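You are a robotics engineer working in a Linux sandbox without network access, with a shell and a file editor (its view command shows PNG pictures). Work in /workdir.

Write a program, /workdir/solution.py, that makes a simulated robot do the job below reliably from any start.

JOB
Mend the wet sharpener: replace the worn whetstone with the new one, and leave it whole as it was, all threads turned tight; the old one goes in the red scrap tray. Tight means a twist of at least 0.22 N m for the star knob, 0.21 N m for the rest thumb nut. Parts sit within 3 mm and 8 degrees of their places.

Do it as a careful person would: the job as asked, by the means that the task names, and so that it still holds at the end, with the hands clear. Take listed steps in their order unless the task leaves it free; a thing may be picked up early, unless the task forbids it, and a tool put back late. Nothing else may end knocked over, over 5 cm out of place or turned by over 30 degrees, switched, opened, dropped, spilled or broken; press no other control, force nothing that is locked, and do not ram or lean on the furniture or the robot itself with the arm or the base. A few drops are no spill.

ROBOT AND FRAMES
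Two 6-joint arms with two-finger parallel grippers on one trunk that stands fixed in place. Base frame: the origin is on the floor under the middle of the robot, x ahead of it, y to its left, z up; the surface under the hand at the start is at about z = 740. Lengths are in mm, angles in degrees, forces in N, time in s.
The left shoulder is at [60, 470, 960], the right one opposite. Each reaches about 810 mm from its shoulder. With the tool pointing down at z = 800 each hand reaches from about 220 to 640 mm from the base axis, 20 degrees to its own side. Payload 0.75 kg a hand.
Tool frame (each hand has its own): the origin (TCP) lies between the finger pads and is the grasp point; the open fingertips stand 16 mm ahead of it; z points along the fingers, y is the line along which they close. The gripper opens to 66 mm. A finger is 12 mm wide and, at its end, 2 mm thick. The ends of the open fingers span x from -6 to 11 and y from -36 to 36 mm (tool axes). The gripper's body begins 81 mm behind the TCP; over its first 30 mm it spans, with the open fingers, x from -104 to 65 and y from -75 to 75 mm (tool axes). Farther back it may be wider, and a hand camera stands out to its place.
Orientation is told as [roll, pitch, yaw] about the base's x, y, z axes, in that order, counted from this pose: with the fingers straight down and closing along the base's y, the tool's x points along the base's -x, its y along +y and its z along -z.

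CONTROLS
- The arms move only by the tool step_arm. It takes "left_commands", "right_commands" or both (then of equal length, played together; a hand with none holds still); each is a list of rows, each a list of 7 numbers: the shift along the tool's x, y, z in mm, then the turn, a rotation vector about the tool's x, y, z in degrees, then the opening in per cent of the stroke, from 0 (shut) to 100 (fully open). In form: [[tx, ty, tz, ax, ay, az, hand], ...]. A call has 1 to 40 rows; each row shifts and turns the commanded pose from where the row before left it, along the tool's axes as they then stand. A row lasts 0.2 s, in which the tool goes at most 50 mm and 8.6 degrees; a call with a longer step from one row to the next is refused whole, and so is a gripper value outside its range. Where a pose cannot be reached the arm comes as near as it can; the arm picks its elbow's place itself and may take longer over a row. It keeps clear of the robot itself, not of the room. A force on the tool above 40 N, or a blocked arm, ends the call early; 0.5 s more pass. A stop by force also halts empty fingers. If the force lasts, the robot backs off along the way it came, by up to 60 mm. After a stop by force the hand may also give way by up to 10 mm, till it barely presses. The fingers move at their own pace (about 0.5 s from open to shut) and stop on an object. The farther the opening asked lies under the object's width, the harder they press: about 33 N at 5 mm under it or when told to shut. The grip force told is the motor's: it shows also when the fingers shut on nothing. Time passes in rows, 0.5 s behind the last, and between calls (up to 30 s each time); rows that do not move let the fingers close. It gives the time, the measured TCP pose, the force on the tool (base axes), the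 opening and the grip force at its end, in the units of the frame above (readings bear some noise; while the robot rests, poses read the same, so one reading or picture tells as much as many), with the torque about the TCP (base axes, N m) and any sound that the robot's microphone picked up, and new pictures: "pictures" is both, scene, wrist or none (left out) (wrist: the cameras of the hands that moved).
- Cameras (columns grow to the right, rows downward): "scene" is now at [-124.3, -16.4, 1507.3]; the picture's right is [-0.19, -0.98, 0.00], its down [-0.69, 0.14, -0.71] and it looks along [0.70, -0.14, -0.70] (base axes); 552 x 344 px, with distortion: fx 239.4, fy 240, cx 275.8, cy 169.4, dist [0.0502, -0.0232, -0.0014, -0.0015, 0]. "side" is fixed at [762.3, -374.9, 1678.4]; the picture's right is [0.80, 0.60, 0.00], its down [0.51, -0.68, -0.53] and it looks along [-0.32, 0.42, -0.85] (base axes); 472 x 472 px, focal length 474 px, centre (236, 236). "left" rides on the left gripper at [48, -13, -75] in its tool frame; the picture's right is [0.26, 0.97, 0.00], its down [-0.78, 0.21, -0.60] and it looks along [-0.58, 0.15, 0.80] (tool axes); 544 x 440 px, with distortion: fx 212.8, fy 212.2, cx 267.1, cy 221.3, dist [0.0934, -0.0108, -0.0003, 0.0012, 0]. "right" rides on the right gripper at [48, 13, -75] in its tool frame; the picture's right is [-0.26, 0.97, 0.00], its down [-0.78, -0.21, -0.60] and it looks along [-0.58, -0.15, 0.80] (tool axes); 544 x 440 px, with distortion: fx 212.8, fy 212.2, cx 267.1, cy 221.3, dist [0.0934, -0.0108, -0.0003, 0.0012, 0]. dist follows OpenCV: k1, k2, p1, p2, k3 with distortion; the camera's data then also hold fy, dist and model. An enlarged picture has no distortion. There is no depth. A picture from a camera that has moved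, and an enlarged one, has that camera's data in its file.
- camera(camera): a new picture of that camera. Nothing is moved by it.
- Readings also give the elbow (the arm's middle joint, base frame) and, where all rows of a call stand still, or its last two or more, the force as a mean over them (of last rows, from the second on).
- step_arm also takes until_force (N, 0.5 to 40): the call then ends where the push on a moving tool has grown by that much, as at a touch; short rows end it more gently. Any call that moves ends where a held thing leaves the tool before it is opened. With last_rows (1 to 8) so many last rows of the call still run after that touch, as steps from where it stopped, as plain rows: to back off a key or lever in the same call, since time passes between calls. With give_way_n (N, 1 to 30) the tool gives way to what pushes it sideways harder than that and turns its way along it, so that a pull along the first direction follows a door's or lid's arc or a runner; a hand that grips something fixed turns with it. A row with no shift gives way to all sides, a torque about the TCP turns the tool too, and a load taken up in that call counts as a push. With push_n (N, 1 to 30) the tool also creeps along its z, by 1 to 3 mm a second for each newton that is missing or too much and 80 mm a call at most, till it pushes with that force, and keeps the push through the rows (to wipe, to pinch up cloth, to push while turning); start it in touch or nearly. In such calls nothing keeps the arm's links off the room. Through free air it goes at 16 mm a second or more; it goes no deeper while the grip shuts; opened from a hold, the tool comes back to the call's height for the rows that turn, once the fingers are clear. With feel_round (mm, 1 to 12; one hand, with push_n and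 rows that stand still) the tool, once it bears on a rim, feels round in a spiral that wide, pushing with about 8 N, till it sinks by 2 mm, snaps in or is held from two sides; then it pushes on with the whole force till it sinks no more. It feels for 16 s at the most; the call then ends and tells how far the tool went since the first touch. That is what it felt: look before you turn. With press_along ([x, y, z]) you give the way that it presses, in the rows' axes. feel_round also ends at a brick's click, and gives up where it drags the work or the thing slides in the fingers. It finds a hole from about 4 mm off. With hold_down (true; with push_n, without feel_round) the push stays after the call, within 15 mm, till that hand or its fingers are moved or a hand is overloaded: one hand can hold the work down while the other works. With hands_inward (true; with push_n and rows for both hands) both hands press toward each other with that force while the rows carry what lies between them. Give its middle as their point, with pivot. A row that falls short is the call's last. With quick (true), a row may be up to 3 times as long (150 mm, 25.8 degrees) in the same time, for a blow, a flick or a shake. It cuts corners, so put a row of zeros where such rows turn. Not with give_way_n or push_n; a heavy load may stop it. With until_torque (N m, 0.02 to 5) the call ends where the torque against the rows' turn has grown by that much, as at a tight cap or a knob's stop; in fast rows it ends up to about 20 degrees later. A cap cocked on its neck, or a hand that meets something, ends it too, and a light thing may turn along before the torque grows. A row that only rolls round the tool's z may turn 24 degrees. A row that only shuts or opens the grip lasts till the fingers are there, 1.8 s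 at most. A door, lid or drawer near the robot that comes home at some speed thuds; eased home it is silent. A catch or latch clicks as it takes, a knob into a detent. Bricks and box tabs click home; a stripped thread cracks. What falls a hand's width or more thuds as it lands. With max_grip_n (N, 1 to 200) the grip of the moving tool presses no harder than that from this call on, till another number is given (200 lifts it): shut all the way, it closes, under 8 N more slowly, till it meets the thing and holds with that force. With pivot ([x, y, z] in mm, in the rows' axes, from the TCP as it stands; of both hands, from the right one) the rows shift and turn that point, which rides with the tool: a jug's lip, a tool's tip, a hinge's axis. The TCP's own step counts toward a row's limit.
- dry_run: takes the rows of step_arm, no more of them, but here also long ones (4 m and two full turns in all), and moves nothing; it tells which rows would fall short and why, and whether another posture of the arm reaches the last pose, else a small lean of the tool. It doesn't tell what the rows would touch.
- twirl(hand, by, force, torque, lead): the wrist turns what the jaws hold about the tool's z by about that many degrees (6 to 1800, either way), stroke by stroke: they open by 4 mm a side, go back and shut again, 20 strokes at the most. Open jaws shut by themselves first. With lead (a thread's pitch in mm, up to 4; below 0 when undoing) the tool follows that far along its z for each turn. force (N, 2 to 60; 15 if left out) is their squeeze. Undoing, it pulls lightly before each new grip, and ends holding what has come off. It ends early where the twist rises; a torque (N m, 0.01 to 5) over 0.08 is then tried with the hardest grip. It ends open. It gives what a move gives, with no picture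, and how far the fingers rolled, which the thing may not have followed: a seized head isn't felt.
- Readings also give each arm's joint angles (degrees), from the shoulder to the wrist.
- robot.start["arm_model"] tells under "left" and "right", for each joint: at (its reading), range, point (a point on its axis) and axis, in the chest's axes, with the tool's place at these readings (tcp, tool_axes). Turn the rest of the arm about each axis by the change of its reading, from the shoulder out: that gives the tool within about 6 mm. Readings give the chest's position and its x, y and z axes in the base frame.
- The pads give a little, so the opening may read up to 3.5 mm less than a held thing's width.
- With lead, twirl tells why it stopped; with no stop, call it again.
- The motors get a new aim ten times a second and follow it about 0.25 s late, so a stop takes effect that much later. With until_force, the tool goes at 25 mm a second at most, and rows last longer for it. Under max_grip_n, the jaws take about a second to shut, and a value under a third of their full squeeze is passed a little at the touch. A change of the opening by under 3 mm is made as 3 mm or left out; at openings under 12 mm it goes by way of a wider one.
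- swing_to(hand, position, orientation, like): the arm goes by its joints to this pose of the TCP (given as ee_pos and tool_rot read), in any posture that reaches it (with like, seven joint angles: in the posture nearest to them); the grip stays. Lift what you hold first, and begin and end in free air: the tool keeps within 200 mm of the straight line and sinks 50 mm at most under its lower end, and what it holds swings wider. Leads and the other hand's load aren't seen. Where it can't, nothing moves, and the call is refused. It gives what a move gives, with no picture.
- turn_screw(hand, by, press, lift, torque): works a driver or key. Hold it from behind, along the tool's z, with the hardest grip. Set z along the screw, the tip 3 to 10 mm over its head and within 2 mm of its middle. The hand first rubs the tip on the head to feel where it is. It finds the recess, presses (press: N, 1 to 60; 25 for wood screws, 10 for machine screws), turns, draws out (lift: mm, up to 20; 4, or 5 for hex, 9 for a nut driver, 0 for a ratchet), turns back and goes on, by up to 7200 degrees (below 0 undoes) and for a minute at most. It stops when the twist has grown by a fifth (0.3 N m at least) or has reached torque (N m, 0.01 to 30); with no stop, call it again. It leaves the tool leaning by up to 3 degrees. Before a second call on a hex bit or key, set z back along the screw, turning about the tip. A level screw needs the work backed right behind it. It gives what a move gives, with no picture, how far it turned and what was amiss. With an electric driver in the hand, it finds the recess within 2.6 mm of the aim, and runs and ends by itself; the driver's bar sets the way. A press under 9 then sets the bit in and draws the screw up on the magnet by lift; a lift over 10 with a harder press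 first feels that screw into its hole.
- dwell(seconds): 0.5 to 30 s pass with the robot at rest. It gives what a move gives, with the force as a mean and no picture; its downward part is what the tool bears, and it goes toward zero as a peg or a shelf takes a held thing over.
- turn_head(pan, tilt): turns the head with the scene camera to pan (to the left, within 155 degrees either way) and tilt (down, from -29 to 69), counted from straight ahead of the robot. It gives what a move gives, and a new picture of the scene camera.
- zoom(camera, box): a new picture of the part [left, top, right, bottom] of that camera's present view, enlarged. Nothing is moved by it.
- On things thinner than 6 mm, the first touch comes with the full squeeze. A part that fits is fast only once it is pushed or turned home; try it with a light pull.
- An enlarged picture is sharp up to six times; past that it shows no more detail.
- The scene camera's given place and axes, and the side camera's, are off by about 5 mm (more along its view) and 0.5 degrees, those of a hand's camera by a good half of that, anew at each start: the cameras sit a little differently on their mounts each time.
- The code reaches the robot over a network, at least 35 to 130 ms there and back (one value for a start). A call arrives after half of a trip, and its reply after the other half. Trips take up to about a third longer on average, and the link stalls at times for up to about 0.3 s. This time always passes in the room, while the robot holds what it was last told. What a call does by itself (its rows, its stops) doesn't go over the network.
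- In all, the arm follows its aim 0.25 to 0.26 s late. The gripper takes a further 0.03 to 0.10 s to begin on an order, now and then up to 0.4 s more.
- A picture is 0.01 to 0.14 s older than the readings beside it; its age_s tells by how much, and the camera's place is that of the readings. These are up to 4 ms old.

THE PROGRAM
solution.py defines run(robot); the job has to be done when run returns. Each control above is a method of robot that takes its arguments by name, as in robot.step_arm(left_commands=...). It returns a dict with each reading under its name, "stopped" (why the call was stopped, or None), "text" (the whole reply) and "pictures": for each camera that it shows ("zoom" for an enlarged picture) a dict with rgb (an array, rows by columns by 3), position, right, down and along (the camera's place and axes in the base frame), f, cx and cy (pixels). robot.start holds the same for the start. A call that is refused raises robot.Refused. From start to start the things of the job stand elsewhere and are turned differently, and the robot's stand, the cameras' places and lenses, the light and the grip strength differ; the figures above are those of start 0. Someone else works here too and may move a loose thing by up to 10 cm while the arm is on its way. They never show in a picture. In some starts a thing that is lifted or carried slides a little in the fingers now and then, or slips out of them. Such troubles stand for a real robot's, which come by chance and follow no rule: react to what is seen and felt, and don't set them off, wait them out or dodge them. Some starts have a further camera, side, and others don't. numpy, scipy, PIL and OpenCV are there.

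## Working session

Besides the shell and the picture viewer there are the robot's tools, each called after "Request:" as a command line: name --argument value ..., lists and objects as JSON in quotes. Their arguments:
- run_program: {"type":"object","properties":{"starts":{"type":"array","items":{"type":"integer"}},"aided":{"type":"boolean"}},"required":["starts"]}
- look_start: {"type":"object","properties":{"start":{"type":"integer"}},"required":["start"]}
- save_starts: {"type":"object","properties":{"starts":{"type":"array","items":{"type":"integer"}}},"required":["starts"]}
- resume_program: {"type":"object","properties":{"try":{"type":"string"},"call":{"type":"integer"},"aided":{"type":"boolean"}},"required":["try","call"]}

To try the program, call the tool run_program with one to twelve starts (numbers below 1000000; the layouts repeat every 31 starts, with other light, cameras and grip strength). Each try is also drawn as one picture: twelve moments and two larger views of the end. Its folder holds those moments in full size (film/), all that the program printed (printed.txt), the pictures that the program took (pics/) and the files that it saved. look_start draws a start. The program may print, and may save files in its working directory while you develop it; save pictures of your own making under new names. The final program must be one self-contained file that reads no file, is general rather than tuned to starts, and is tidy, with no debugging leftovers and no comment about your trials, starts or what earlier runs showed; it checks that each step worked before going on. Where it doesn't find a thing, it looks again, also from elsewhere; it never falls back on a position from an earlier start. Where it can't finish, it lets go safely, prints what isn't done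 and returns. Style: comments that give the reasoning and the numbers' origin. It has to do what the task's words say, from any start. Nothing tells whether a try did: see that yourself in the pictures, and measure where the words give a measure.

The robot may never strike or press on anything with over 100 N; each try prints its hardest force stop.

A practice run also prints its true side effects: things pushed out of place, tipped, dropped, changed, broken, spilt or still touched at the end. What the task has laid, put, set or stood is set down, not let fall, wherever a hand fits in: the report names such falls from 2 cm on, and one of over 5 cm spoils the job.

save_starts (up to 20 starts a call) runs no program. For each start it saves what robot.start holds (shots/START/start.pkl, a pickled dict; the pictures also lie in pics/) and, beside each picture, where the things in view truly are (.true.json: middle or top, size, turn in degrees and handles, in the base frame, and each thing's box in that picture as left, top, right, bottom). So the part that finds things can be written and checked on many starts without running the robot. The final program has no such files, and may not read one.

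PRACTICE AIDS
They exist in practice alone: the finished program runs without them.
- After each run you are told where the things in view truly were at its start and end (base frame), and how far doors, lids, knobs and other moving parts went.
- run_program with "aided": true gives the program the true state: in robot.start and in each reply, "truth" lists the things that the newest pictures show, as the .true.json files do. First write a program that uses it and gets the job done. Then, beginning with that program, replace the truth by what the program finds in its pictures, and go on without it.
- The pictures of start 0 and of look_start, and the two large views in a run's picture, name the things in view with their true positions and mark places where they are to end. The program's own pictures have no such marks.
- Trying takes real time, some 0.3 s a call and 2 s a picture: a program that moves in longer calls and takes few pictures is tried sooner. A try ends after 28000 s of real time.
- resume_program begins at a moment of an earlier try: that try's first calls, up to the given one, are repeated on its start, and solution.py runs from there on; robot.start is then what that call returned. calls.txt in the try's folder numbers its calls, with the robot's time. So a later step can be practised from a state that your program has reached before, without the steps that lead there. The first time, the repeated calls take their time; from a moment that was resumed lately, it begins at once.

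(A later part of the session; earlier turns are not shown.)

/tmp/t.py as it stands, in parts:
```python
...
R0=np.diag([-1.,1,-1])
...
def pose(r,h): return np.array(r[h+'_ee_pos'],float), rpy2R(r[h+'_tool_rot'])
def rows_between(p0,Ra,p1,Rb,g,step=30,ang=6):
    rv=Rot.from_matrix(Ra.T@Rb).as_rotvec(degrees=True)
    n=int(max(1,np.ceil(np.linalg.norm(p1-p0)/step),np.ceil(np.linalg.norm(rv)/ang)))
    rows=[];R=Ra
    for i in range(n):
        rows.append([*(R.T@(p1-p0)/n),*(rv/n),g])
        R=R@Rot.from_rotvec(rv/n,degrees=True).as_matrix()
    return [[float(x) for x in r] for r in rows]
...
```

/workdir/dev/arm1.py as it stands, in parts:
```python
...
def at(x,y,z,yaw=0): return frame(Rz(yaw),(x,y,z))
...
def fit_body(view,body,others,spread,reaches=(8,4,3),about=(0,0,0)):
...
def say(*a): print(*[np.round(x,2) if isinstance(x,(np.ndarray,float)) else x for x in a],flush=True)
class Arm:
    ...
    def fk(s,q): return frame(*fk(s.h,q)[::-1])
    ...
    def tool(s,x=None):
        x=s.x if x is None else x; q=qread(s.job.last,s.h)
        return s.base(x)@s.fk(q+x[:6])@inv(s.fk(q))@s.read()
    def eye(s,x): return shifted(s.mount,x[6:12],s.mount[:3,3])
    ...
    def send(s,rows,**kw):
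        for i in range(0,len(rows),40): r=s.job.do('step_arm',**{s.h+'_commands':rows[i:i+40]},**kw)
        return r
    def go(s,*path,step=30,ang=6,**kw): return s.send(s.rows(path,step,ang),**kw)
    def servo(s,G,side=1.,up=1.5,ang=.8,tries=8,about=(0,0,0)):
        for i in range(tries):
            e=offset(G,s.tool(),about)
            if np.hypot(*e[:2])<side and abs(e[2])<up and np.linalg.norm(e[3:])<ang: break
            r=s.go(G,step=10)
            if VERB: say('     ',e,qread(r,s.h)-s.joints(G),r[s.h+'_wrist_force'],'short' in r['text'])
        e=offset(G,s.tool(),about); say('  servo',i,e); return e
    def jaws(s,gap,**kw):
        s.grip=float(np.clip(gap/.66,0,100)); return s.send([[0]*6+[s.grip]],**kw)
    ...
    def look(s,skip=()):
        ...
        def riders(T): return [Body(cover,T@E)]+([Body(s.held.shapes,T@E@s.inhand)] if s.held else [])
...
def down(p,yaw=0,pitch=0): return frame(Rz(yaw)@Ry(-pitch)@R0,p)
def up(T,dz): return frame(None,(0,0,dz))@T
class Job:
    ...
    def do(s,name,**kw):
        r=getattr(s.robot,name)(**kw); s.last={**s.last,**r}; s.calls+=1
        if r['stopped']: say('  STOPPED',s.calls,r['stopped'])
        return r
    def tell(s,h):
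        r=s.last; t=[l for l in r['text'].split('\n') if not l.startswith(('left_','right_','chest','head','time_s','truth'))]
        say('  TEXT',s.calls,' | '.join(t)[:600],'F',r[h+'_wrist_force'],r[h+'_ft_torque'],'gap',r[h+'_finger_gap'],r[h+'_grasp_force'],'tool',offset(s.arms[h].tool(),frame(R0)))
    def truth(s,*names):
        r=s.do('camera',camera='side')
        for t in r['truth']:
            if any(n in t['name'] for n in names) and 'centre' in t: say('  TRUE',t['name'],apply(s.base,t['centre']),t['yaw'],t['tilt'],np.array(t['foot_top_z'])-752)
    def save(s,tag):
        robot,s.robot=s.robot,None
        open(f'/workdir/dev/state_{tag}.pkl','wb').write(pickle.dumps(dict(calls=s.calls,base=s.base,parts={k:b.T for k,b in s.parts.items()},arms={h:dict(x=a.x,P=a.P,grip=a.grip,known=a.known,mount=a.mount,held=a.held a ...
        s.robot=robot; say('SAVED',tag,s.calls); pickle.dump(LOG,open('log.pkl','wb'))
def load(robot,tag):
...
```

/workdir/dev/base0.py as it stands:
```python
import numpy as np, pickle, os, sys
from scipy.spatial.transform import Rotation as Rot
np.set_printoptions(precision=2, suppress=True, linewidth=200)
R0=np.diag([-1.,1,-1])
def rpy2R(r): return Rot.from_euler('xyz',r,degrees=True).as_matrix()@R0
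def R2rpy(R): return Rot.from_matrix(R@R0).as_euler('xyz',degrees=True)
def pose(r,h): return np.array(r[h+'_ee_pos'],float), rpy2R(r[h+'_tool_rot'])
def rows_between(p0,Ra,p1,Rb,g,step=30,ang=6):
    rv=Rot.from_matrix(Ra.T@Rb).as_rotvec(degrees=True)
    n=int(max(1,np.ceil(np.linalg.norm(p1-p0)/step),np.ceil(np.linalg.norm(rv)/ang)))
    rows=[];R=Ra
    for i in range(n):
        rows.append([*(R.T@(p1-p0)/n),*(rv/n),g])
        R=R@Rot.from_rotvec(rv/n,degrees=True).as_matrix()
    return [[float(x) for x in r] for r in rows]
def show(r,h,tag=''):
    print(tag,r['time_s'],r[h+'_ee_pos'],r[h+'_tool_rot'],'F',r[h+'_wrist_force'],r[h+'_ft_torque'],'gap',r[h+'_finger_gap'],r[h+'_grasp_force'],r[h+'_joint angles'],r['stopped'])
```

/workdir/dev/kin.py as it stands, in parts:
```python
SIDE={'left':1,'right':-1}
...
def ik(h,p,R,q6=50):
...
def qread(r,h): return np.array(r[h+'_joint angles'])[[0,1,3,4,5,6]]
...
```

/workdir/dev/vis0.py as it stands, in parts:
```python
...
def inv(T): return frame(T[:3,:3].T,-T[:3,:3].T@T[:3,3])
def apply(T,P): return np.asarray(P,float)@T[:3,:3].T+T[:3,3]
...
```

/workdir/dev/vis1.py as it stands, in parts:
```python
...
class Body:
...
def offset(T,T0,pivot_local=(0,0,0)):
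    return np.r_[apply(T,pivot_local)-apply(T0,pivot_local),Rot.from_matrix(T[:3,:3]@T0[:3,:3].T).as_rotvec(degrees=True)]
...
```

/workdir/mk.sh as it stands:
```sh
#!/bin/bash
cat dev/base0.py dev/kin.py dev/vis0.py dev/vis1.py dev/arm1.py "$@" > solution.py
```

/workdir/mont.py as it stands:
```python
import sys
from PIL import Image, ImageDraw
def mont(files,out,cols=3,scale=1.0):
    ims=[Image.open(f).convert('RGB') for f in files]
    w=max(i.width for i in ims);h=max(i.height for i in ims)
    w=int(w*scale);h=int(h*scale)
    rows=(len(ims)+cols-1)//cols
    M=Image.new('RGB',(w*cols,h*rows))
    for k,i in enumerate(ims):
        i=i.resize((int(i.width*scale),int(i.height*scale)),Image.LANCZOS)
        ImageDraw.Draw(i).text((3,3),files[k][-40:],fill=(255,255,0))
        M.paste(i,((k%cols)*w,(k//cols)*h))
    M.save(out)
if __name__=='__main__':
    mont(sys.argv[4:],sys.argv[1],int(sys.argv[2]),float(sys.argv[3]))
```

Request:
run_program --starts '[0]' --aided true

```text
start 0: the program ran to its end; ended at 147 s after 42 calls; force stops 0; side effects: none; picture: runs/011_start0/film.png
truly, at the start (base frame, mm): new whetstone middle [500.0, 325.0, 774.0], turned -90.0 degrees; stone flange middle [415.0, 50.0, 864.0], turned -90.0 degrees; tool rest middle [368.0, 50.0, 874.0], turned -90.0 degrees; drip feeder middle [507.0, 50.0, 891.0], turned -90.0 degrees; star knob middle [415.0, 50.0, 881.0], turned -90.0 degrees; rest thumb nut middle [368.0, 145.0, 881.0], turned -90.0 degrees; rest thumb nut middle [368.0, -45.0, 881.0], turned -90.0 degrees; worn whetstone middle [415.0, 50.0, 847.0], turned -90.0 degrees; red scrap tray top [485.0, -225.0, 756.0], turned 90.0 degrees; wet sharpener middle [440.0, 50.0, 820.0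], turned -90.0 degrees; sharpener board middle [445.0, 50.0, 752.0], turned -90.0 degrees; red scrap tray middle [485.0, -225.0, 763.0], turned -90.0 degrees
truly, at the end (base frame, mm): new whetstone middle [500.0, 325.0, 774.0], turned -90.0 degrees; stone flange middle [415.0, 50.0, 864.0], turned -90.0 degrees; tool rest middle [368.0, 50.0, 874.0], turned -90.0 degrees; drip feeder middle [362.0, 390.0, 788.0], turned -90.0 degrees; star knob middle [415.0, 50.0, 881.0], turned -90.0 degrees; rest thumb nut middle [368.0, 145.0, 885.0], turned -89.0 degrees; rest thumb nut middle [368.0, -45.0, 881.0], turned -90.0 degrees; worn whetstone middle [415.0, 50.0, 847.0], turned -90.0 degrees; red scrap tray top [485.0, -225.0, 756.0], turned 90.0 degrees; wet sharpener middle [440.0, 50.0, 820.0], turned -90.0 degrees; sharpener board middle [445.0, 50.0, 752.0], turned -90.0 degrees; red scrap tray middle [485.0, -225.0, 763.0], turned -90.0 degrees; sharpener leaflet middle [751.0, 140.0, 873.0], turned -100.0 degrees
6 innov [-0.08 -0.28 -0.62  0.12 -0.17  0.13] left [-0.12 -0.17 -0.23  0.07 -0.12  0.08]
  TEXT 18 left joints allow a turn about the tool's z of: [220.0, -120.0] F [3.6, -3.3, 3.4] [0.1, 0.21, 0.01] gap 48.9 32.9 tool [116.01  -0.38 157.72  -0.24 -25.54   0.  ]
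  TEXT 19 left joints allow a turn about the tool's z of: [220.0, -120.0] F [-2.0, 1.3, -2.6] [0.02, -0.04, 0.04] gap 48.9 33.3 tool [112.29   2.67 182.87   0.65 -24.48  -0.02]
  look 20 0.94 168 innov [-0.07  0.37  1.02 -0.1   0.1  -0.1 ] left [ 0.03  0.31  0.59 -0.08  0.1  -0.08]
  TRUE drip feeder [ 88.   3. 166.] -90.0 1 [128. 204.]
      [ -5.3    4.92 -20.04   1.42   1.32  -0.17] [ 0.04 -0.5  -0.28  4.39  0.51 -4.87] [0.5, -0.9, 0.3] False
      [ 0.05  1.48 -2.45  0.02 -0.16  0.57] [ 0.04  0.    0.32 -1.71 -0.49  1.93] [-0.3, -0.2, 0.1] False
  servo 2 [ 0.52  0.27  0.8   0.21  0.28 -0.13]
  look 25 1.0 25 innov [-0.24  0.12 -0.54 -0.    0.06  0.03] left [ 0.11  0.15 -0.19 -0.01  0.02  0.04]
  TEXT 26 left joints allow a turn about the tool's z of: [240.0, -110.0] F [-4.5, 1.2, 8.8] [-0.15, 0.26, -0.05] gap 48.9 32.9 tool [-28.89 340.47  54.4   -0.01 -25.57   0.15]
  TRUE drip feeder [-53. 340.  36.] -90.0 0 [ 0. 73.]
  look 32 0.88 442 innov [ 0.39 -0.39  0.24 -0.09  0.18  0.07] left [ 0.16 -0.05  0.03 -0.01  0.07  0.01]
      [-0.99 -0.78 -0.36  0.1   0.21 -0.47] [-0.01 -0.    0.17  0.08 -0.24  0.29] [0.7, -0.6, 1.5] False
  servo 1 [-0.1  -0.59  0.75  0.04  0.08 -0.36]
  look 35 0.91 412 innov [ 0.19  0.13  0.17 -0.11  0.    0.  ] left [ 0.02  0.09  0.05 -0.06  0.01 -0.01]
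SAVED nut 35
  TEXT 36 fingers rolled: -360.0 | strokes: 4 F [0.1, 0.5, 0.2] [0.03, -0.01, 0.01] gap 42.9 0.2 tool [-47.06  94.56 142.32   0.49   0.69  18.63]
  TRUE rest thumb nut [-47.  95. 130.] -87.0 0 [122. 138.]
  TRUE rest thumb nut [-47. -95. 129.] -90.0 0 [121. 137.]
  TEXT 38 fingers rolled: -360.0 | strokes: 4 F [-0.5, -0.1, -0.3] [-0.02, -0.02, -0.01] gap 41.9 0.1 tool [-46.85  94.45 143.62   0.44   0.68  17.64]
  TRUE rest thumb nut [-47.  95. 131.] -88.0 0 [123. 139.]
  TRUE rest thumb nut [-47. -95. 129.] -90.0 0 [121. 137.]
  TEXT 40 fingers rolled: -360.0 | strokes: 4 F [-2.4, 1.7, -0.4] [-0.06, -0.01, -0.02] gap 42.1 0.1 tool [-46.43  95.53 143.3    0.93   0.45  16.53]
  TRUE rest thumb nut [-47.  95. 133.] -89.0 0 [125. 141.]
  TRUE rest thumb nut [-47. -95. 129.] -90.0 0 [121. 137.]
  look 42 0.8 354 innov [ 0.3   0.18  0.56  0.03  0.09 -0.09] left [ 0.17  0.06  0.24  0.03  0.08 -0.07]
SAVED nut2 42
```

```bash
cd /workdir; head -36 runs/011_start0/printed.txt | cut -c1-300; grep twirl runs/011_start0/calls.txt
```

```text
  fingers 0.98 102 [-3.16 -0.92 -0.52  0.    0.   -0.  ]
  look 3 0.9 812 innov [-2.43 -6.5  -3.58  1.27 -2.5   1.67] left [-0.03 -0.04 -0.01  0.01 -0.01  0.  ]
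  look 5 0.94 864 innov [ 0.62  0.31  0.59  0.35  0.19 -0.04] left [0.08 0.01 0.09 0.02 0.01 0.01]
stretch 584.08 591.21
  look 7 0.94 331 innov [-0.01 -1.44  0.33 -0.22  0.05  0.06] left [ 0.09 -0.07 -0.03  0.01  0.02  0.03]
      [ 3.15  4.34 -0.08 -0.31 -0.09  0.29] [ 0.13  0.7  -1.39 -0.15  0.67 -0.08] [-0.1, -0.5, 0.1] False
      [-1.33  1.85 -0.54 -0.03  0.2  -0.08] [ 0.13  0.7   0.11 -0.15 -0.43 -0.08] [3.5, -3.7, 0.1] False
      [ 0.44  0.47  8.42 -0.42 -0.2   0.21] [-0.07  0.6   0.41  0.45 -0.33 -0.08] [3.2, -3.2, -0.6] False
      [ 1.24 -0.29  8.82 -0.16 -0.81  0.02] [-0.07 -0.1   0.11 -0.05  0.27  0.02] [4.9, -4.1, -0.1] False
      [-0.36 -1.77 -0.41 -0.22  0.   -0.24] [-0.07 -0.3   0.11 -0.25  0.17  0.12] [0.9, -2.0, -1.4] False
      [-1.04 -1.74 -2.75 -0.03  0.3  -0.25] [-0.07 -0.3   0.11  0.45 -0.23 -0.18] [1.8, -2.6, -0.2] False
      [-0.01  0.63 -2.23  0.51 -0.03  0.09] [-0.07 -0.3  -0.29  0.15  0.37 -0.18] [-2.8, 2.6, -1.2] False
      [-0.53 -0.58 -4.59  0.24  0.09 -0.05] [-0.07 -0.3  -0.09 -0.05 -0.13 -0.18] [2.2, -2.2, 0.7] False
  servo 7 [-1.78  0.17 -4.53  0.33  0.48  0.11]
  look 17 0.79 286 innov [-0.08 -0.28 -0.62  0.12 -0.17  0.13] left [-0.12 -0.17 -0.23  0.07 -0.12  0.08]
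  TEXT 18 left joints allow a turn about the tool's z of: [220.0, -120.0] F [3.6, -3.3, 3.4] [0.1, 0.21, 0.01] gap 48.9 32.9 tool [116.01  -0.38 157.72  -0.24 -25.54   0.  ]
  TEXT 19 left joints allow a turn about the tool's z of: [220.0, -120.0] F [-2.0, 1.3, -2.6] [0.02, -0.04, 0.04] gap 48.9 33.3 tool [112.29   2.67 182.87   0.65 -24.48  -0.02]
  look 20 0.94 168 innov [-0.07  0.37  1.02 -0.1   0.1  -0.1 ] left [ 0.03  0.31  0.59 -0.08  0.1  -0.08]
  TRUE drip feeder [ 88.   3. 166.] -90.0 1 [128. 204.]
      [ -5.3    4.92 -20.04   1.42   1.32  -0.17] [ 0.04 -0.5  -0.28  4.39  0.51 -4.87] [0.5, -0.9, 0.3] False
      [ 0.05  1.48 -2.45  0.02 -0.16  0.57] [ 0.04  0.    0.32 -1.71 -0.49  1.93] [-0.3, -0.2, 0.1] False
  servo 2 [ 0.52  0.27  0.8   0.21  0.28 -0.13]
  look 25 1.0 25 innov [-0.24  0.12 -0.54 -0.    0.06  0.03] left [ 0.11  0.15 -0.19 -0.01  0.02  0.04]
  TEXT 26 left joints allow a turn about the tool's z of: [240.0, -110.0] F [-4.5, 1.2, 8.8] [-0.15, 0.26, -0.05] gap 48.9 32.9 tool [-28.89 340.47  54.4   -0.01 -25.57   0.15]
  TRUE drip feeder [-53. 340.  36.] -90.0 0 [ 0. 73.]
  look 32 0.88 442 innov [ 0.39 -0.39  0.24 -0.09  0.18  0.07] left [ 0.16 -0.05  0.03 -0.01  0.07  0.01]
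      [-0.99 -0.78 -0.36  0.1   0.21 -0.47] [-0.01 -0.    0.17  0.08 -0.24  0.29] [0.7, -0.6, 1.5] False
  servo 1 [-0.1  -0.59  0.75  0.04  0.08 -0.36]
  look 35 0.91 412 innov [ 0.19  0.13  0.17 -0.11  0.    0.  ] left [ 0.02  0.09  0.05 -0.06  0.01 -0.01]
SAVED nut 35
  TEXT 36 fingers rolled: -360.0 | strokes: 4 F [0.1, 0.5, 0.2] [0.03, -0.01, 0.01] gap 42.9 0.2 tool [-47.06  94.56 142.32   0.49   0.69  18.63]
  TRUE rest thumb nut [-47.  95. 130.] -87.0 0 [122. 138.]
  TRUE rest thumb nut [-47. -95. 129.] -90.0 0 [121. 137.]
  TEXT 38 fingers rolled: -360.0 | strokes: 4 F [-0.5, -0.1, -0.3] [-0.02, -0.02, -0.01] gap 41.9 0.1 tool [-46.85  94.45 143.62   0.44   0.68  17.64]
  TRUE rest thumb nut [-47.  95. 131.] -88.0 0 [123. 139.]
  TRUE rest thumb nut [-47. -95. 129.] -90.0 0 [121. 137.]
36 77.9 s twirl
38 110.8 s twirl
40 145.8 s twirl
```

```bash
cd /workdir; cat > dev/e2.py <<'E'
def run(robot):
    rng=np.random.default_rng(1); r=robot.start; h='left'; log=[]
    p,R=pose(r,'right'); robot.step_arm(right_commands=rows_between(p,R,np.array([300,-300,1080.]),R0,100))
    cmd=pose(r,h)
    def goq(qs,tag):
        nonlocal cmd
        rows=[]
        for q in qs:
            P=fk(h,q); rows+=rows_between(*cmd,*P,100,45,8); cmd=P
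        r=robot.step_arm(**{h+'_commands':rows}); q=ik(h,*pose(r,h)); log.append((tag,qs[-1],q,r[h+'_wrist_force'],r[h+'_ft_torque']))
        return q
    for p0 in ((415,40,935),(330,160,935)):
        q0=ik(h,np.array(p0,float),R0); goq([q0],'go'); print(p0,q0)
        for name,b,n in (('fast',[2,-2,-2,2,2,2],1),('mid',[2,-2,-2,2,2,2],3),('slow',[2,-2,-2,2,2,2],8),('small',[1.2,-2,-1.5,1,1,1.5],2),('fastother',[-2,-2,2,-2,-2,-2],1)):
            E=[];X=[]
            for i in range(8):
                qt=q0+rng.normal(size=6)*.5; b=np.array(b,float)
                q=goq([qt+b,qt+b]+[qt+b*(1-k/n) for k in range(1,n+1)],name); E.append(q-qt); X.append(fk(h,q)[0]-fk(h,qt)[0])
            print(name,'mean',np.mean(E,0),'sd',np.std(E,0),'xyz sd',np.std(X,0))
        # shoulder alone
        for d in (.3,.6,.6,.6):
            qt=qt+[0,d,0,0,0,0]; q2=goq([qt],'sh'); print('shoulder',d,q2-q,fk(h,q2)[0]-fk(h,q)[0]); q=q2
    pickle.dump(log,open('log.pkl','wb'))
E
./mk.sh dev/e2.py
```

```text
(no output)
```

Request:
run_program --starts '[0,5]' --aided true

```text
start 0: the program ran to its end; ended at 144 s after 91 calls; force stops 0; side effects: none; picture: runs/012_start0/film.png
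truly, at the start (base frame, mm): new whetstone middle [500.0, 325.0, 774.0], turned -90.0 degrees; stone flange middle [415.0, 50.0, 864.0], turned -90.0 degrees; tool rest middle [368.0, 50.0, 874.0], turned -90.0 degrees; drip feeder middle [507.0, 50.0, 891.0], turned -90.0 degrees; star knob middle [415.0, 50.0, 881.0], turned -90.0 degrees; rest thumb nut middle [368.0, 145.0, 881.0], turned -90.0 degrees; rest thumb nut middle [368.0, -45.0, 881.0], turned -90.0 degrees; worn whetstone middle [415.0, 50.0, 847.0], turned -90.0 degrees; red scrap tray top [485.0, -225.0, 756.0], turned 90.0 degrees; wet sharpener middle [440.0, 50.0, 820.0], turned -90.0 degrees; sharpener board middle [445.0, 50.0, 752.0], turned -90.0 degrees; red scrap tray middle [485.0, -225.0, 763.0], turned -90.0 degrees
truly, at the end (base frame, mm): new whetstone middle [500.0, 325.0, 774.0], turned -90.0 degrees; stone flange middle [415.0, 50.0, 864.0], turned -90.0 degrees; tool rest middle [368.0, 50.0, 874.0], turned -90.0 degrees; drip feeder middle [507.0, 50.0, 891.0], turned -90.0 degrees; star knob middle [415.0, 50.0, 881.0], turned -90.0 degrees; rest thumb nut middle [368.0, 145.0, 881.0], turned -90.0 degrees; rest thumb nut middle [368.0, -45.0, 881.0], turned -90.0 degrees; worn whetstone middle [415.0, 50.0, 847.0], turned -90.0 degrees; red scrap tray top [485.0, -225.0, 756.0], turned 90.0 degrees; wet sharpener middle [440.0, 50.0, 820.0], turned -90.0 degrees; sharpener board middle [445.0, 50.0, 752.0], turned -90.0 degrees; red scrap tray middle [485.0, -225.0, 763.0], turned -90.0 degrees; sharpener leaflet middle [751.0, 140.0, 873.0], turned -100.0 degrees
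(415, 40, 935) [50.46 46.21 41.85 -0.   91.93 50.46]
fast mean [ 0.05  0.11 -1.28  0.23  0.69  0.19] sd [0.1  0.39 0.78 0.11 0.46 0.14] xyz sd [0.95 0.78 1.25]
mid mean [ 0.13  0.35 -1.02  0.27  0.55  0.14] sd [0.09 0.33 0.7  0.08 0.49 0.19] xyz sd [0.79 0.89 1.34]
slow mean [ 0.23  0.29 -0.88  0.19  0.48  0.07] sd [0.06 0.18 0.26 0.13 0.26 0.12] xyz sd [0.41 0.79 2.14]
small mean [ 0.22 -0.15 -0.53  0.16  0.15  0.38] sd [0.07 0.27 0.5  0.14 0.38 0.12] xyz sd [0.54 0.48 0.85]
fastother mean [-0.05 -0.34  0.43 -0.13 -0.14 -0.21] sd [0.1  0.18 0.46 0.09 0.31 0.14] xyz sd [0.76 0.78 0.8 ]
shoulder 0.3 [ 0.   0.4 -0.4 -0.  -0.   0. ] [ 0.7 -0.9 -1.8]
shoulder 0.6 [-0.01  0.74 -0.32  0.04  0.14 -0.01] [ 0.1 -0.2 -5.6]
shoulder 0.6 [ 0.03  0.5   0.34  0.06 -0.14  0.03] [-1.   0.4 -6.7]
shoulder 0.6 [-0.    0.84 -0.33  0.06  0.19 -0.01] [-0.2  0.  -6.5]
(330, 160, 935) [48.95 13.75 96.23 -0.   70.02 48.95]
fast mean [ 0.2  -0.36 -0.54  0.27  0.07  0.12] sd [0.13 0.19 0.23 0.11 0.19 0.13] xyz sd [0.75 0.69 0.67]
mid mean [ 0.2  -0.59 -0.12  0.22 -0.11  0.29] sd [0.11 0.09 0.2  0.13 0.23 0.2 ] xyz sd [0.53 0.48 0.84]
slow mean [ 0.2  -0.54 -0.23  0.27 -0.06  0.09] sd [0.07 0.07 0.08 0.09 0.07 0.1 ] xyz sd [0.35 0.29 0.44]
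small mean [ 0.18 -0.69 -0.01  0.31 -0.16  0.07] sd [0.11 0.14 0.22 0.11 0.18 0.18] xyz sd [0.37 0.7  0.73]
fastother mean [-0.21 -0.61  0.69 -0.02 -0.35 -0.36] sd [0.06 0.2  0.21 0.09 0.13 0.16] xyz sd [0.56 0.58 0.62]
shoulder 0.3 [-0.02  0.12 -0.15  0.14 -0.12  0.03] [ 0.5 -1.1 -0.1]
shoulder 0.6 [ 0.05  0.76  0.02 -0.17  0.15  0.3 ] [-0.5  0.9 -5.5]
shoulder 0.6 [0.04 0.4  0.03 0.11 0.06 0.1 ] [-0.9  0.  -3. ]
shoulder 0.6 [ 0.    0.85 -0.09 -0.17  0.03  0.14] [ 0.3  0.5 -5.6]

start 5: the program ran to its end; ended at 140 s after 91 calls; force stops 0; side effects: none; picture: runs/012_start5/film.png
truly, at the start (base frame, mm): new whetstone middle [550.0, 125.0, 774.0], turned -90.0 degrees; stone flange middle [465.0, -150.0, 864.0], turned -90.0 degrees; tool rest middle [418.0, -150.0, 874.0], turned -90.0 degrees; drip feeder middle [557.0, -150.0, 891.0], turned -90.0 degrees; star knob middle [465.0, -150.0, 881.0], turned -90.0 degrees; rest thumb nut middle [418.0, -55.0, 881.0], turned -90.0 degrees; rest thumb nut middle [418.0, -245.0, 881.0], turned -90.0 degrees; worn whetstone middle [465.0, -150.0, 847.0], turned -90.0 degrees; red scrap tray top [535.0, -425.0, 756.0], turned 90.0 degrees; wet sharpener middle [490.0, -150.0, 820.0], turned -90.0 degrees; sharpener board middle [495.0, -150.0, 752.0], turned -90.0 degrees
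truly, at the end (base frame, mm): new whetstone middle [550.0, 125.0, 774.0], turned -90.0 degrees; stone flange middle [465.0, -150.0, 864.0], turned -90.0 degrees; tool rest middle [418.0, -150.0, 874.0], turned -90.0 degrees; drip feeder middle [557.0, -150.0, 891.0], turned -90.0 degrees; star knob middle [465.0, -150.0, 881.0], turned -90.0 degrees; rest thumb nut middle [418.0, -55.0, 881.0], turned -90.0 degrees; rest thumb nut middle [418.0, -245.0, 881.0], turned -90.0 degrees; worn whetstone middle [465.0, -150.0, 847.0], turned -90.0 degrees; red scrap tray top [535.0, -425.0, 756.0], turned 90.0 degrees; wet sharpener middle [490.0, -150.0, 820.0], turned -90.0 degrees; sharpener board middle [495.0, -150.0, 752.0], turned -90.0 degrees; red scrap tray middle [535.0, -425.0, 763.0], turned -90.0 degrees; green boot sock middle [525.0, 508.0, 743.0], its own corners (two of the hem, then the upper outer ends) [[353.0, 553.0, 746.0], [526.0, 422.0, 741.0], [713.0, 516.0, 742.0], [674.0, 586.0, 745.0]], the middle of its top edge [512.0, 520.0, 742.0], 100% lying open
(415, 40, 935) [50.46 46.21 41.85 -0.   91.93 50.46]
fast mean [-0.14 -0.74  0.45  0.51 -0.3   0.1 ] sd [0.21 0.48 1.13 0.1  0.7  0.24] xyz sd [1.73 2.01 2.83]
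mid mean [ 0.17 -0.43 -0.05  0.41  0.07  0.3 ] sd [0.12 0.24 0.62 0.09 0.31 0.13] xyz sd [0.93 1.14 2.22]
slow mean [ 0.18 -0.33 -0.18  0.58  0.07  0.16] sd [0.09 0.12 0.21 0.11 0.19 0.11] xyz sd [0.77 0.55 1.25]
small mean [ 0.14 -0.41 -0.19  0.53 -0.12  0.33] sd [0.07 0.31 0.47 0.1  0.26 0.08] xyz sd [0.81 0.67 1.4 ]
fastother mean [-0.29  0.24 -0.64  0.21  0.31 -0.5 ] sd [0.1  0.22 0.41 0.1  0.2  0.11] xyz sd [0.7  0.96 1.57]
shoulder 0.3 [ 0.07 -0.14  0.46  0.03 -0.82  0.06] [ 0.3 -1.6 -1. ]
shoulder 0.6 [-0.02  0.23  0.13  0.25  0.12 -0.01] [-1.1  0.3 -2.9]
shoulder 0.6 [ 0.03  1.27 -0.31 -0.08  0.68  0.03] [ -1.3   1.5 -10.8]
shoulder 0.6 [-0.02  0.11  0.53  0.06 -0.72 -0.03] [ 0.4 -0.5 -3.9]
(330, 160, 935) [48.95 13.75 96.23 -0.   70.02 48.95]
fast mean [ 0.08 -0.86  0.11  0.63 -0.2   0.03] sd [0.15 0.16 0.27 0.14 0.23 0.19] xyz sd [0.89 0.98 0.54]
mid mean [ 0.03 -0.9   0.22  0.56 -0.35 -0.04] sd [0.11 0.26 0.35 0.12 0.23 0.15] xyz sd [0.79 0.94 0.87]
slow mean [ 0.16 -0.87  0.1   0.56 -0.37  0.11] sd [0.12 0.17 0.25 0.07 0.21 0.21] xyz sd [0.66 0.72 0.41]
small mean [ 0.05 -0.93  0.04  0.58 -0.15 -0.05] sd [0.06 0.21 0.25 0.07 0.22 0.15] xyz sd [0.68 0.82 1.15]
fastother mean [-0.49 -1.07  1.12  0.24 -0.49 -0.82] sd [0.15 0.14 0.21 0.11 0.17 0.21] xyz sd [0.89 0.73 0.89]
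shoulder 0.3 [-0.    0.13 -0.15  0.08  0.08  0.07] [ 0.1 -0.5 -0.2]
shoulder 0.6 [-0.03  0.75 -0.16  0.05  0.12 -0.05] [ 0.1  0.  -4.5]
shoulder 0.6 [-0.    0.5  -0.09  0.02 -0.12 -0.02] [ 0.4 -0.5 -3.1]
shoulder 0.6 [0.05 0.71 0.08 0.21 0.05 0.06] [-1.5  0.1 -5.4]
```

```bash
cd /workdir; cat > dev/e3.py <<'E'
def run(robot):
    import time
    j=load(robot,'nut2'); a=j.arms['left']; b=j.arms['right']; P=j.parts
    for i in range(6):
        t=time.time(); r=j.do('twirl',hand='left',by=-720,lead=-1.25,force=30,torque=.6); j.tell('left'); j.truth('nut'); say(time.time()-t,r['time_s'])
        if r['stopped'] or r['left_grasp_force']>5: break
    a.grip=0; a.look(); j.save('nut3')
    a.go(up(a.tool(),20),step=3); j.tell('left'); j.truth('nut'); a.look(); j.do('zoom',camera='side',box=[150,150,290,290]); j.save('nut4')
E
./mk.sh dev/e3.py
```

```text
(no output)
```

Request:
resume_program --try "011_start0" --call 42 --aided true

```text
start 0: the program ran to its end; ended at 472 s after 15 calls; force stops 0; side effects: rest nut is still touched; picture: runs/013_start0/film.png
truly, at the start (base frame, mm): new whetstone middle [500.0, 325.0, 774.0], turned -90.0 degrees; stone flange middle [415.0, 50.0, 864.0], turned -90.0 degrees; tool rest middle [368.0, 50.0, 874.0], turned -90.0 degrees; drip feeder middle [507.0, 50.0, 891.0], turned -90.0 degrees; star knob middle [415.0, 50.0, 881.0], turned -90.0 degrees; rest thumb nut middle [368.0, 145.0, 881.0], turned -90.0 degrees; rest thumb nut middle [368.0, -45.0, 881.0], turned -90.0 degrees; worn whetstone middle [415.0, 50.0, 847.0], turned -90.0 degrees; red scrap tray top [485.0, -225.0, 756.0], turned 90.0 degrees; wet sharpener middle [440.0, 50.0, 820.0], turned -90.0 degrees; sharpener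 board middle [445.0, 50.0, 752.0], turned -90.0 degrees; red scrap tray middle [485.0, -225.0, 763.0], turned -90.0 degrees
truly, at the end (base frame, mm): new whetstone middle [500.0, 325.0, 774.0], turned -90.0 degrees; stone flange middle [415.0, 50.0, 864.0], turned -90.0 degrees; tool rest middle [368.0, 50.0, 874.0], turned -90.0 degrees; drip feeder middle [362.0, 390.0, 788.0], turned -90.0 degrees; star knob middle [415.0, 50.0, 881.0], turned -90.0 degrees; rest thumb nut middle [366.0, 147.0, 900.0], turned 179.0 degrees; rest thumb nut middle [368.0, -45.0, 881.0], turned -90.0 degrees; worn whetstone middle [415.0, 50.0, 847.0], turned -90.0 degrees; red scrap tray top [485.0, -225.0, 756.0], turned 90.0 degrees; wet sharpener middle [440.0, 50.0, 820.0], turned -90.0 degrees; sharpener board middle [445.0, 50.0, 752.0], turned -90.0 degrees; red scrap tray middle [485.0, -225.0, 763.0], turned -90.0 degrees; sharpener leaflet middle [751.0, 140.0, 873.0], turned -100.0 degrees
  TEXT 43 fingers rolled: -720.0 | strokes: 6 F [-1.1, 1.7, 0.4] [-0.03, -0.02, -0.01] gap 41.9 0.1 tool [-46.8   95.43 141.32   0.98   0.47  15.  ]
  TRUE rest thumb nut [-47.  95. 135.] -90.0 0 [127. 143.]
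  TRUE rest thumb nut [-47. -95. 129.] -90.0 0 [121. 137.]
81.32 211.7
  TEXT 45 fingers rolled: -720.0 | strokes: 6 F [-1.4, 1.9, -0.6] [-0.07, -0.04, -0.02] gap 41.6 0.1 tool [-48.94  95.09 141.66   1.37   0.3   13.09]
  TRUE rest thumb nut [-47.  95. 136.] -91.0 0 [128. 144.]
  TRUE rest thumb nut [-47. -95. 129.] -90.0 0 [121. 137.]
83.5 276.6
  TEXT 47 fingers rolled: -720.0 | strokes: 6 F [1.1, -0.8, -0.2] [0.07, 0.06, 0.05] gap 42.1 0.0 tool [-46.39  94.98 147.5    1.6    0.11  10.84]
  TRUE rest thumb nut [-47.  95. 136.] -93.0 0 [128. 144.]
  TRUE rest thumb nut [-47. -95. 129.] -90.0 0 [121. 137.]
122.39 338.4
  TEXT 49 fingers rolled: -720.0 | strokes: 6 F [-1.8, 1.2, -0.7] [-0.05, -0.03, 0.01] gap 42.1 0.0 tool [-49.89  94.79 153.31   2.09  -0.48   8.55]
  TRUE rest thumb nut [-47.  95. 136.] -94.0 0 [128. 144.]
  TRUE rest thumb nut [-47. -95. 129.] -90.0 0 [121. 137.]
128.74 400.4
  STOPPED 51 it turns too hard, or the strokes slip, at about 0.58 N m
  TEXT 51 fingers rolled: -656.0 | strokes: 7 | stopped: it turns too hard, or the strokes slip, at about 0.58 N m F [-0.6, -1.1, 0.4] [0.02, -0.02, 0.02] gap 42.4 0.1 tool [-50.76  94.1  157.3    2.39  -0.16  -1.2 ]
  TRUE rest thumb nut [-47.  95. 136.] 179.0 0 [128. 144.]
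  TRUE rest thumb nut [-47. -95. 129.] -90.0 0 [121. 137.]
119.77 468.1
  look 53 0.76 277 innov [ 0.2   0.46 -0.4  -0.11 -0.01 -0.02] left [ 0.06  0.31 -0.13 -0.1   0.   -0.02]
SAVED nut3 53
  TEXT 54 left joints allow a turn about the tool's z of: [220.0, -130.0] F [-0.1, -0.8, -1.9] [-0.07, -0.01, 0.02] gap 27.0 33.4 tool [-52.64  96.47 168.01   3.51   0.57  -1.23]
  TRUE rest thumb nut [-49.  98. 147.] 179.0 1 [139. 155.]
  TRUE rest thumb nut [-47. -95. 129.] -90.0 0 [121. 137.]
  look 56 0.75 299 innov [ 0.04  0.32 -0.04 -0.05  0.05 -0.05] left [ 0.07  0.24  0.03 -0.05  0.04 -0.03]
SAVED nut4 57
```

```bash
cd /workdir; ls runs/013*/pics
```

```text
053_left.json
053_left.png
056_side.json
056_side.png
059_side.json
059_side.png
062_side.json
062_side.png
065_side.json
065_side.png
068_side.json
068_side.png
069_left.json
069_left.png
071_side.json
071_side.png
072_left.json
072_left.png
073_zoom.json
073_zoom.png
```

```bash
cd /workdir; python mont.py v/a.png 3 1 runs/013_start0/pics/072_left.png runs/013_start0/pics/073_zoom.png runs/011_start0/pics/0{17,20,25,35}_left.png; ls runs/011_start0/pics/*left.png
```

```text
runs/011_start0/pics/000_left.png
runs/011_start0/pics/003_left.png
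runs/011_start0/pics/006_left.png
runs/011_start0/pics/008_left.png
runs/011_start0/pics/020_left.png
runs/011_start0/pics/023_left.png
runs/011_start0/pics/030_left.png
runs/011_start0/pics/039_left.png
runs/011_start0/pics/042_left.png
runs/011_start0/pics/052_left.pngTraceback (most recent call last):
  File "/workdir/mont.py", line 15, in <module>
    mont(sys.argv[4:],sys.argv[1],int(sys.argv[2]),float(sys.argv[3]))
    ~~~~^^^^^^^^^^^^^^^^^^^^^^^^^^^^^^^^^^^^^^^^^^^^^^^^^^^^^^^^^^^^^^
  File "/workdir/mont.py", line 4, in mont
    ims=[Image.open(f).convert('RGB') for f in files]
         ~~~~~~~~~~^^^
    fp = builtins.open(filename, "rb")
FileNotFoundError: [Errno 2] No such file or directory: 'runs/011_start0/pics/017_left.png'
```

```bash
cd /workdir; python mont.py v/a.png 3 1 runs/013_start0/pics/072_left.png runs/013_start0/pics/073_zoom.png runs/011_start0/pics/0{20,23,30,42}_left.png
```

```text
(no output)
```

View /workdir/v/a.png

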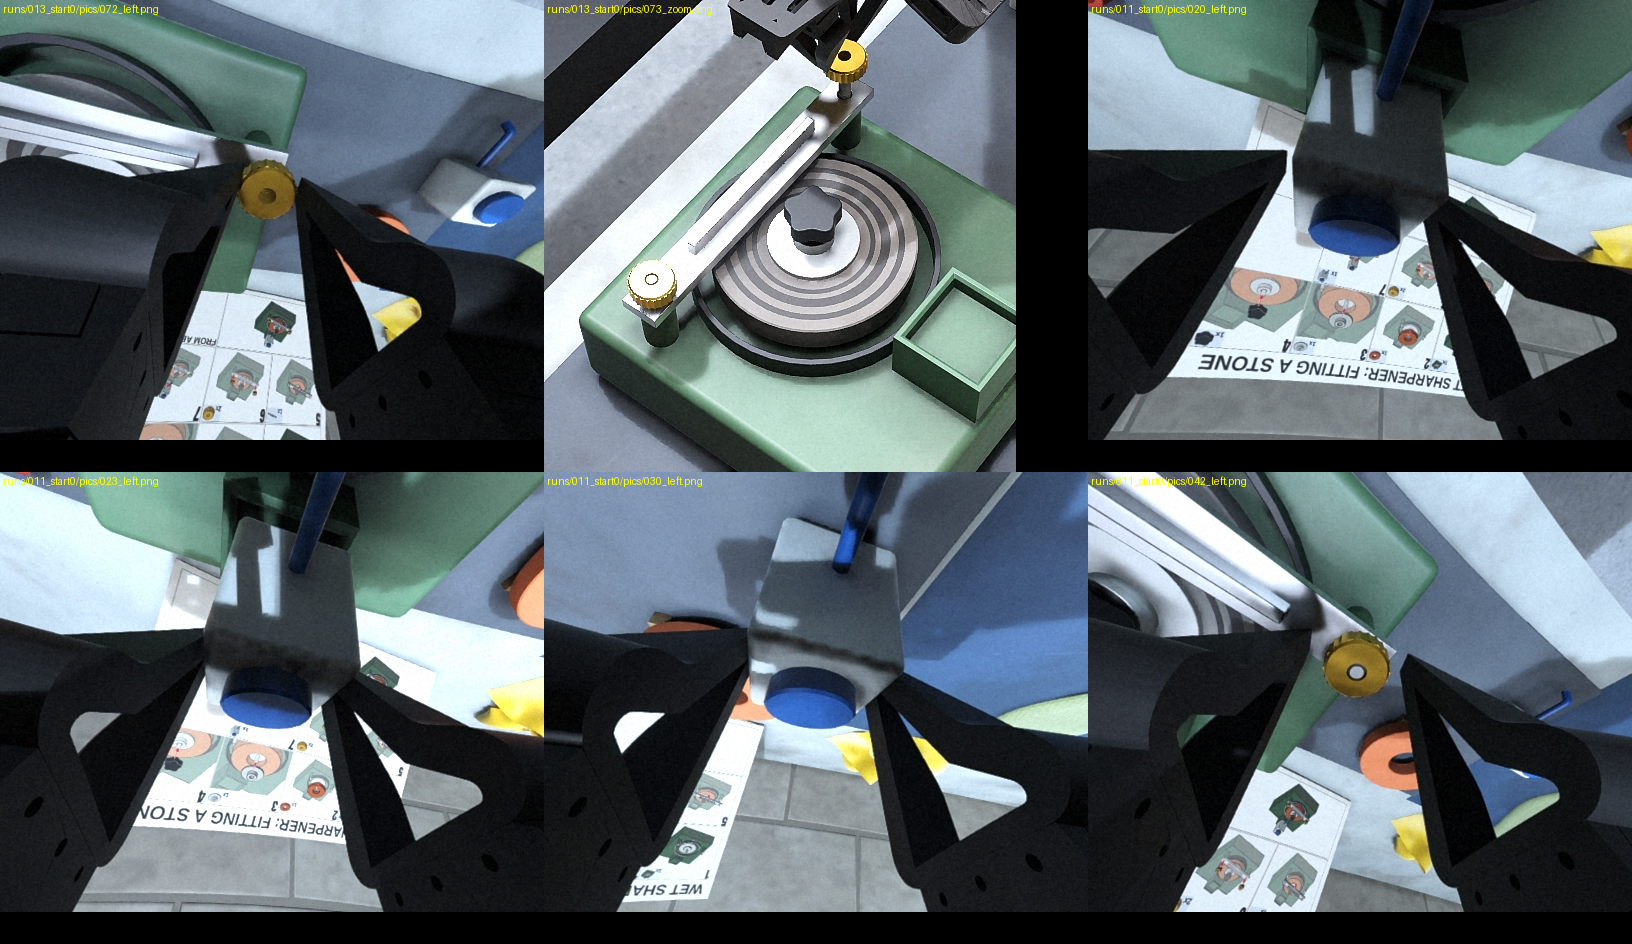

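```bash
cd /workdir; cat >> dev/arm1.py <<'E'
def rolls(by,grip,step=24):
    n=int(np.ceil(abs(by)/step)); return [[0,0,0,0,0,float(by/n),grip]]*n
def still(grip,n=1): return [[0,0,0,0,0,0,grip]]*n
def roll_at(a): return -SIDE[a.h]*qread(a.job.last,a.h)[5]
def see_held(a,v,spread=(2,.5,2,3,.5,1)):
    E=v.T@inv(a.eye(a.x)); b=Body(a.held.shapes,E@a.inhand); A=np.kron(np.eye(2),E[:3,:3])
    q,n,H=fit_body(v,b,a.riders[:1],A@np.diag(np.square(spread))@A.T,(6,3))
    new=inv(E)@b.T; say('  held',q,n,offset(new,a.inhand),'at',offset(b.T,np.eye(4))); a.inhand=new
E
cat > dev/e4.py <<'E'
def run(robot):
    import time
    j=load(robot,'nut'); a=j.arms['left']; b=j.arms['right']; P=j.parts; t=time.time()
    O=45/.66
    a.send(rolls(160-roll_at(a),O)); j.tell('left')
    a.jaws(0)
    for i in range(4): a.send(rolls(-6,0)); j.tell('left')
    a.send(rolls(-296,0)+still(0)+still(O)+rolls(320,O)); j.tell('left'); j.truth('nut')
    for i in range(6):
        a.send(still(0)+rolls(-320,0)+still(0)+still(O)+rolls(320,O)); j.tell('left'); say(time.time()-t,j.last['time_s'])
    j.truth('nut')
    a.grip=O; G=down((-47,95,147),20); a.send(rolls(-160-55,O)); a.servo(G); a.jaws(0)
    a.held=P['nutL']; a.inhand=inv(a.tool())@at(-47,95,128)
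    a.go(up(G,22),step=4); v=a.look(); see_held(a,v); j.truth('nut'); j.save('nut5')
    for dx,dy in ((0,0),(1.5,0),(0,-2),(2.5,0),(0,3)):
        D=at(-47+dx,95+dy,137)@inv(a.inhand); about=a.inhand[:3,3]
        a.go(up(D,14)); a.go(up(D,3),step=1.5); e=a.servo(up(D,3),.7,2,about=about)
        a.go(up(a.tool(),-8+e[2]),step=1.5); say('TEST',dx,dy,apply(a.tool(),about)-[-47,95,137],j.last['left_wrist_force']); 
        a.go(up(a.tool(),-3),step=1.5); say('TEST',dx,dy,apply(a.tool(),about)-[-47,95,137],j.last['left_wrist_force']); 
        a.go(up(a.tool(),25),step=4); v=a.look(); see_held(a,v)
    j.save('nut6'); say(time.time()-t)
E
./mk.sh dev/e4.py
```

```text
(no output)
```

Request:
resume_program --try "011_start0" --call 35 --aided true

```text
start 0: the program ran to its end; ended at 179 s after 80 calls; force stops 0; side effects: rest nut is still touched; picture: runs/014_start0/film.png
truly, at the start (base frame, mm): new whetstone middle [500.0, 325.0, 774.0], turned -90.0 degrees; stone flange middle [415.0, 50.0, 864.0], turned -90.0 degrees; tool rest middle [368.0, 50.0, 874.0], turned -90.0 degrees; drip feeder middle [507.0, 50.0, 891.0], turned -90.0 degrees; star knob middle [415.0, 50.0, 881.0], turned -90.0 degrees; rest thumb nut middle [368.0, 145.0, 881.0], turned -90.0 degrees; rest thumb nut middle [368.0, -45.0, 881.0], turned -90.0 degrees; worn whetstone middle [415.0, 50.0, 847.0], turned -90.0 degrees; red scrap tray top [485.0, -225.0, 756.0], turned 90.0 degrees; wet sharpener middle [440.0, 50.0, 820.0], turned -90.0 degrees; sharpener board middle [445.0, 50.0, 752.0], turned -90.0 degrees; red scrap tray middle [485.0, -225.0, 763.0], turned -90.0 degrees
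truly, at the end (base frame, mm): new whetstone middle [500.0, 325.0, 774.0], turned -90.0 degrees; stone flange middle [415.0, 50.0, 864.0], turned -90.0 degrees; tool rest middle [368.0, 50.0, 874.0], turned -90.0 degrees; drip feeder middle [362.0, 390.0, 788.0], turned -90.0 degrees; star knob middle [415.0, 50.0, 881.0], turned -90.0 degrees; rest thumb nut middle [366.0, 148.0, 912.0], turned -30.0 degrees; rest thumb nut middle [368.0, -45.0, 881.0], turned -90.0 degrees; worn whetstone middle [415.0, 50.0, 847.0], turned -90.0 degrees; red scrap tray top [485.0, -225.0, 756.0], turned 90.0 degrees; wet sharpener middle [440.0, 50.0, 820.0], turned -90.0 degrees; sharpener board middle [445.0, 50.0, 752.0], turned -90.0 degrees; red scrap tray middle [485.0, -225.0, 763.0], turned -90.0 degrees; sharpener leaflet middle [751.0, 140.0, 873.0], turned -100.0 degrees
 94.9  137.78   0.49  -0.07 156.71]
67.31 94.5
  TEXT 49 left joints allow a turn about the tool's z of: [10.0, -330.0] F [0.8, -0.1, 0.2] [-0.02, 0.03, 0.07] gap 44.8 0.1 tool [-47.51  94.48 137.71   0.26   0.12 156.3 ]
76.34 101.9
  TRUE rest thumb nut [-47.  95. 136.] -31.0 0 [128. 144.]
  TRUE rest thumb nut [-47. -95. 129.] -90.0 0 [121. 137.]
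  servo 7 [ 0.47 -1.12 -1.48  0.12 -0.06 -0.04]
  look 62 0.89 308 innov [ 0.21  0.6   0.26 -0.09  0.1  -0.13] left [ 0.16  0.43  0.22 -0.09  0.08 -0.09]
  held 0.85 47 [-0.47  0.03  0.15  1.11 -0.02 -0.  ] at [-47.81  96.98 141.9    0.16   0.29  -0.41]
  TRUE rest thumb nut [-49.  96. 150.] -31.0 1 [142. 159.]
  TRUE rest thumb nut [-47. -95. 129.] -90.0 0 [121. 137.]
SAVED nut5 63
  servo 2 [ 0.43 -0.3  -1.78  0.35  0.3  -0.27]
TEST 0 0 [ 0.21 -0.63 -1.49] [1.7, 1.0, 1.8]
TEST 0 0 [ 0.65 -0.43 -1.97] [0.0, 2.3, 6.7]
  look 71 0.92 313 innov [ 0.4   0.33  0.25 -0.07  0.12 -0.13] left [ 0.28  0.25  0.16 -0.05  0.11 -0.1 ]
  held 0.87 48 [-0.11 -0.03  0.24  0.17 -0.02 -0.  ] at [-49.45  97.55 143.33   0.8    1.01  -0.02]
  servo 2 [ 0.1   0.57 -0.56  0.2   0.37  0.25]
TEST 1.5 0 [ 1.97 -0.6  -1.95] [0.2, 0.1, 3.7]
TEST 1.5 0 [ 1.93 -0.52 -2.35] [-1.8, 2.0, 9.1]
  look 79 0.88 302 innov [ 0.28  0.32  0.3  -0.07  0.08 -0.04] left [ 0.15  0.21  0.16 -0.05  0.06 -0.04]
  held 0.87 48 [-0.08 -0.01  0.11  0.13 -0.02 -0.  ] at [-47.93  98.14 142.89   0.86   0.97  -0.15]
  servo 7 [-1.2  -0.09 -1.44  0.23  0.2  -0.28]
TEST 0 -2 [ 2.5  -2.95  0.59] [0.9, -0.7, -0.2]
TEST 0 -2 [ 2.11 -2.69 -1.01] [-0.2, -0.7, 1.8]
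  look 93 0.86 321 innov [-0.18  0.17 -0.21 -0.01  0.05 -0.02] left [-0.02  0.12 -0.02 -0.03  0.02 -0.01]
  held 0.85 47 [ 0.24 -0.03 -0.32 -0.18 -0.07 -0.  ] at [-47.75  95.02 150.3    0.36   0.28   0.02]
  servo 2 [-0.18 -0.13  0.25 -0.14 -0.1   0.14]
TEST 2.5 0 [ 2.46  0.14 -1.36] [-1.5, -0.5, 5.5]
TEST 2.5 0 [ 1.65  0.56 -6.66] [-0.3, -0.7, 0.4]
  look 101 0.89 307 innov [ 0.15  0.16  0.23 -0.03  0.11 -0.05] left [ 0.15  0.12  0.14 -0.02  0.08 -0.05]
  held 0.85 47 [-0.28  0.02  0.36  0.05  0.    0.  ] at [-46.44  98.77 140.37   1.43   1.47   0.02]
  servo 7 [ 1.15 -0.76  1.05 -0.41 -0.32 -0.04]
TEST 0 3 [1.63 0.43 1.38] [1.0, -1.6, 0.7]
TEST 0 3 [ 1.33  0.59 -0.02] [0.6, -0.6, -0.1]
  look 115 0.86 311 innov [-0.03  0.67  0.13 -0.17 -0.06 -0.03] left [-0.11  0.52  0.09 -0.15 -0.04 -0.02]
  held 0.87 48 [ 0.24 -0.   -0.31 -0.14 -0.03 -0.  ] at [-48.58  98.59 151.6    0.44   0.48  -0.09]
SAVED nut6 115
165.87
```

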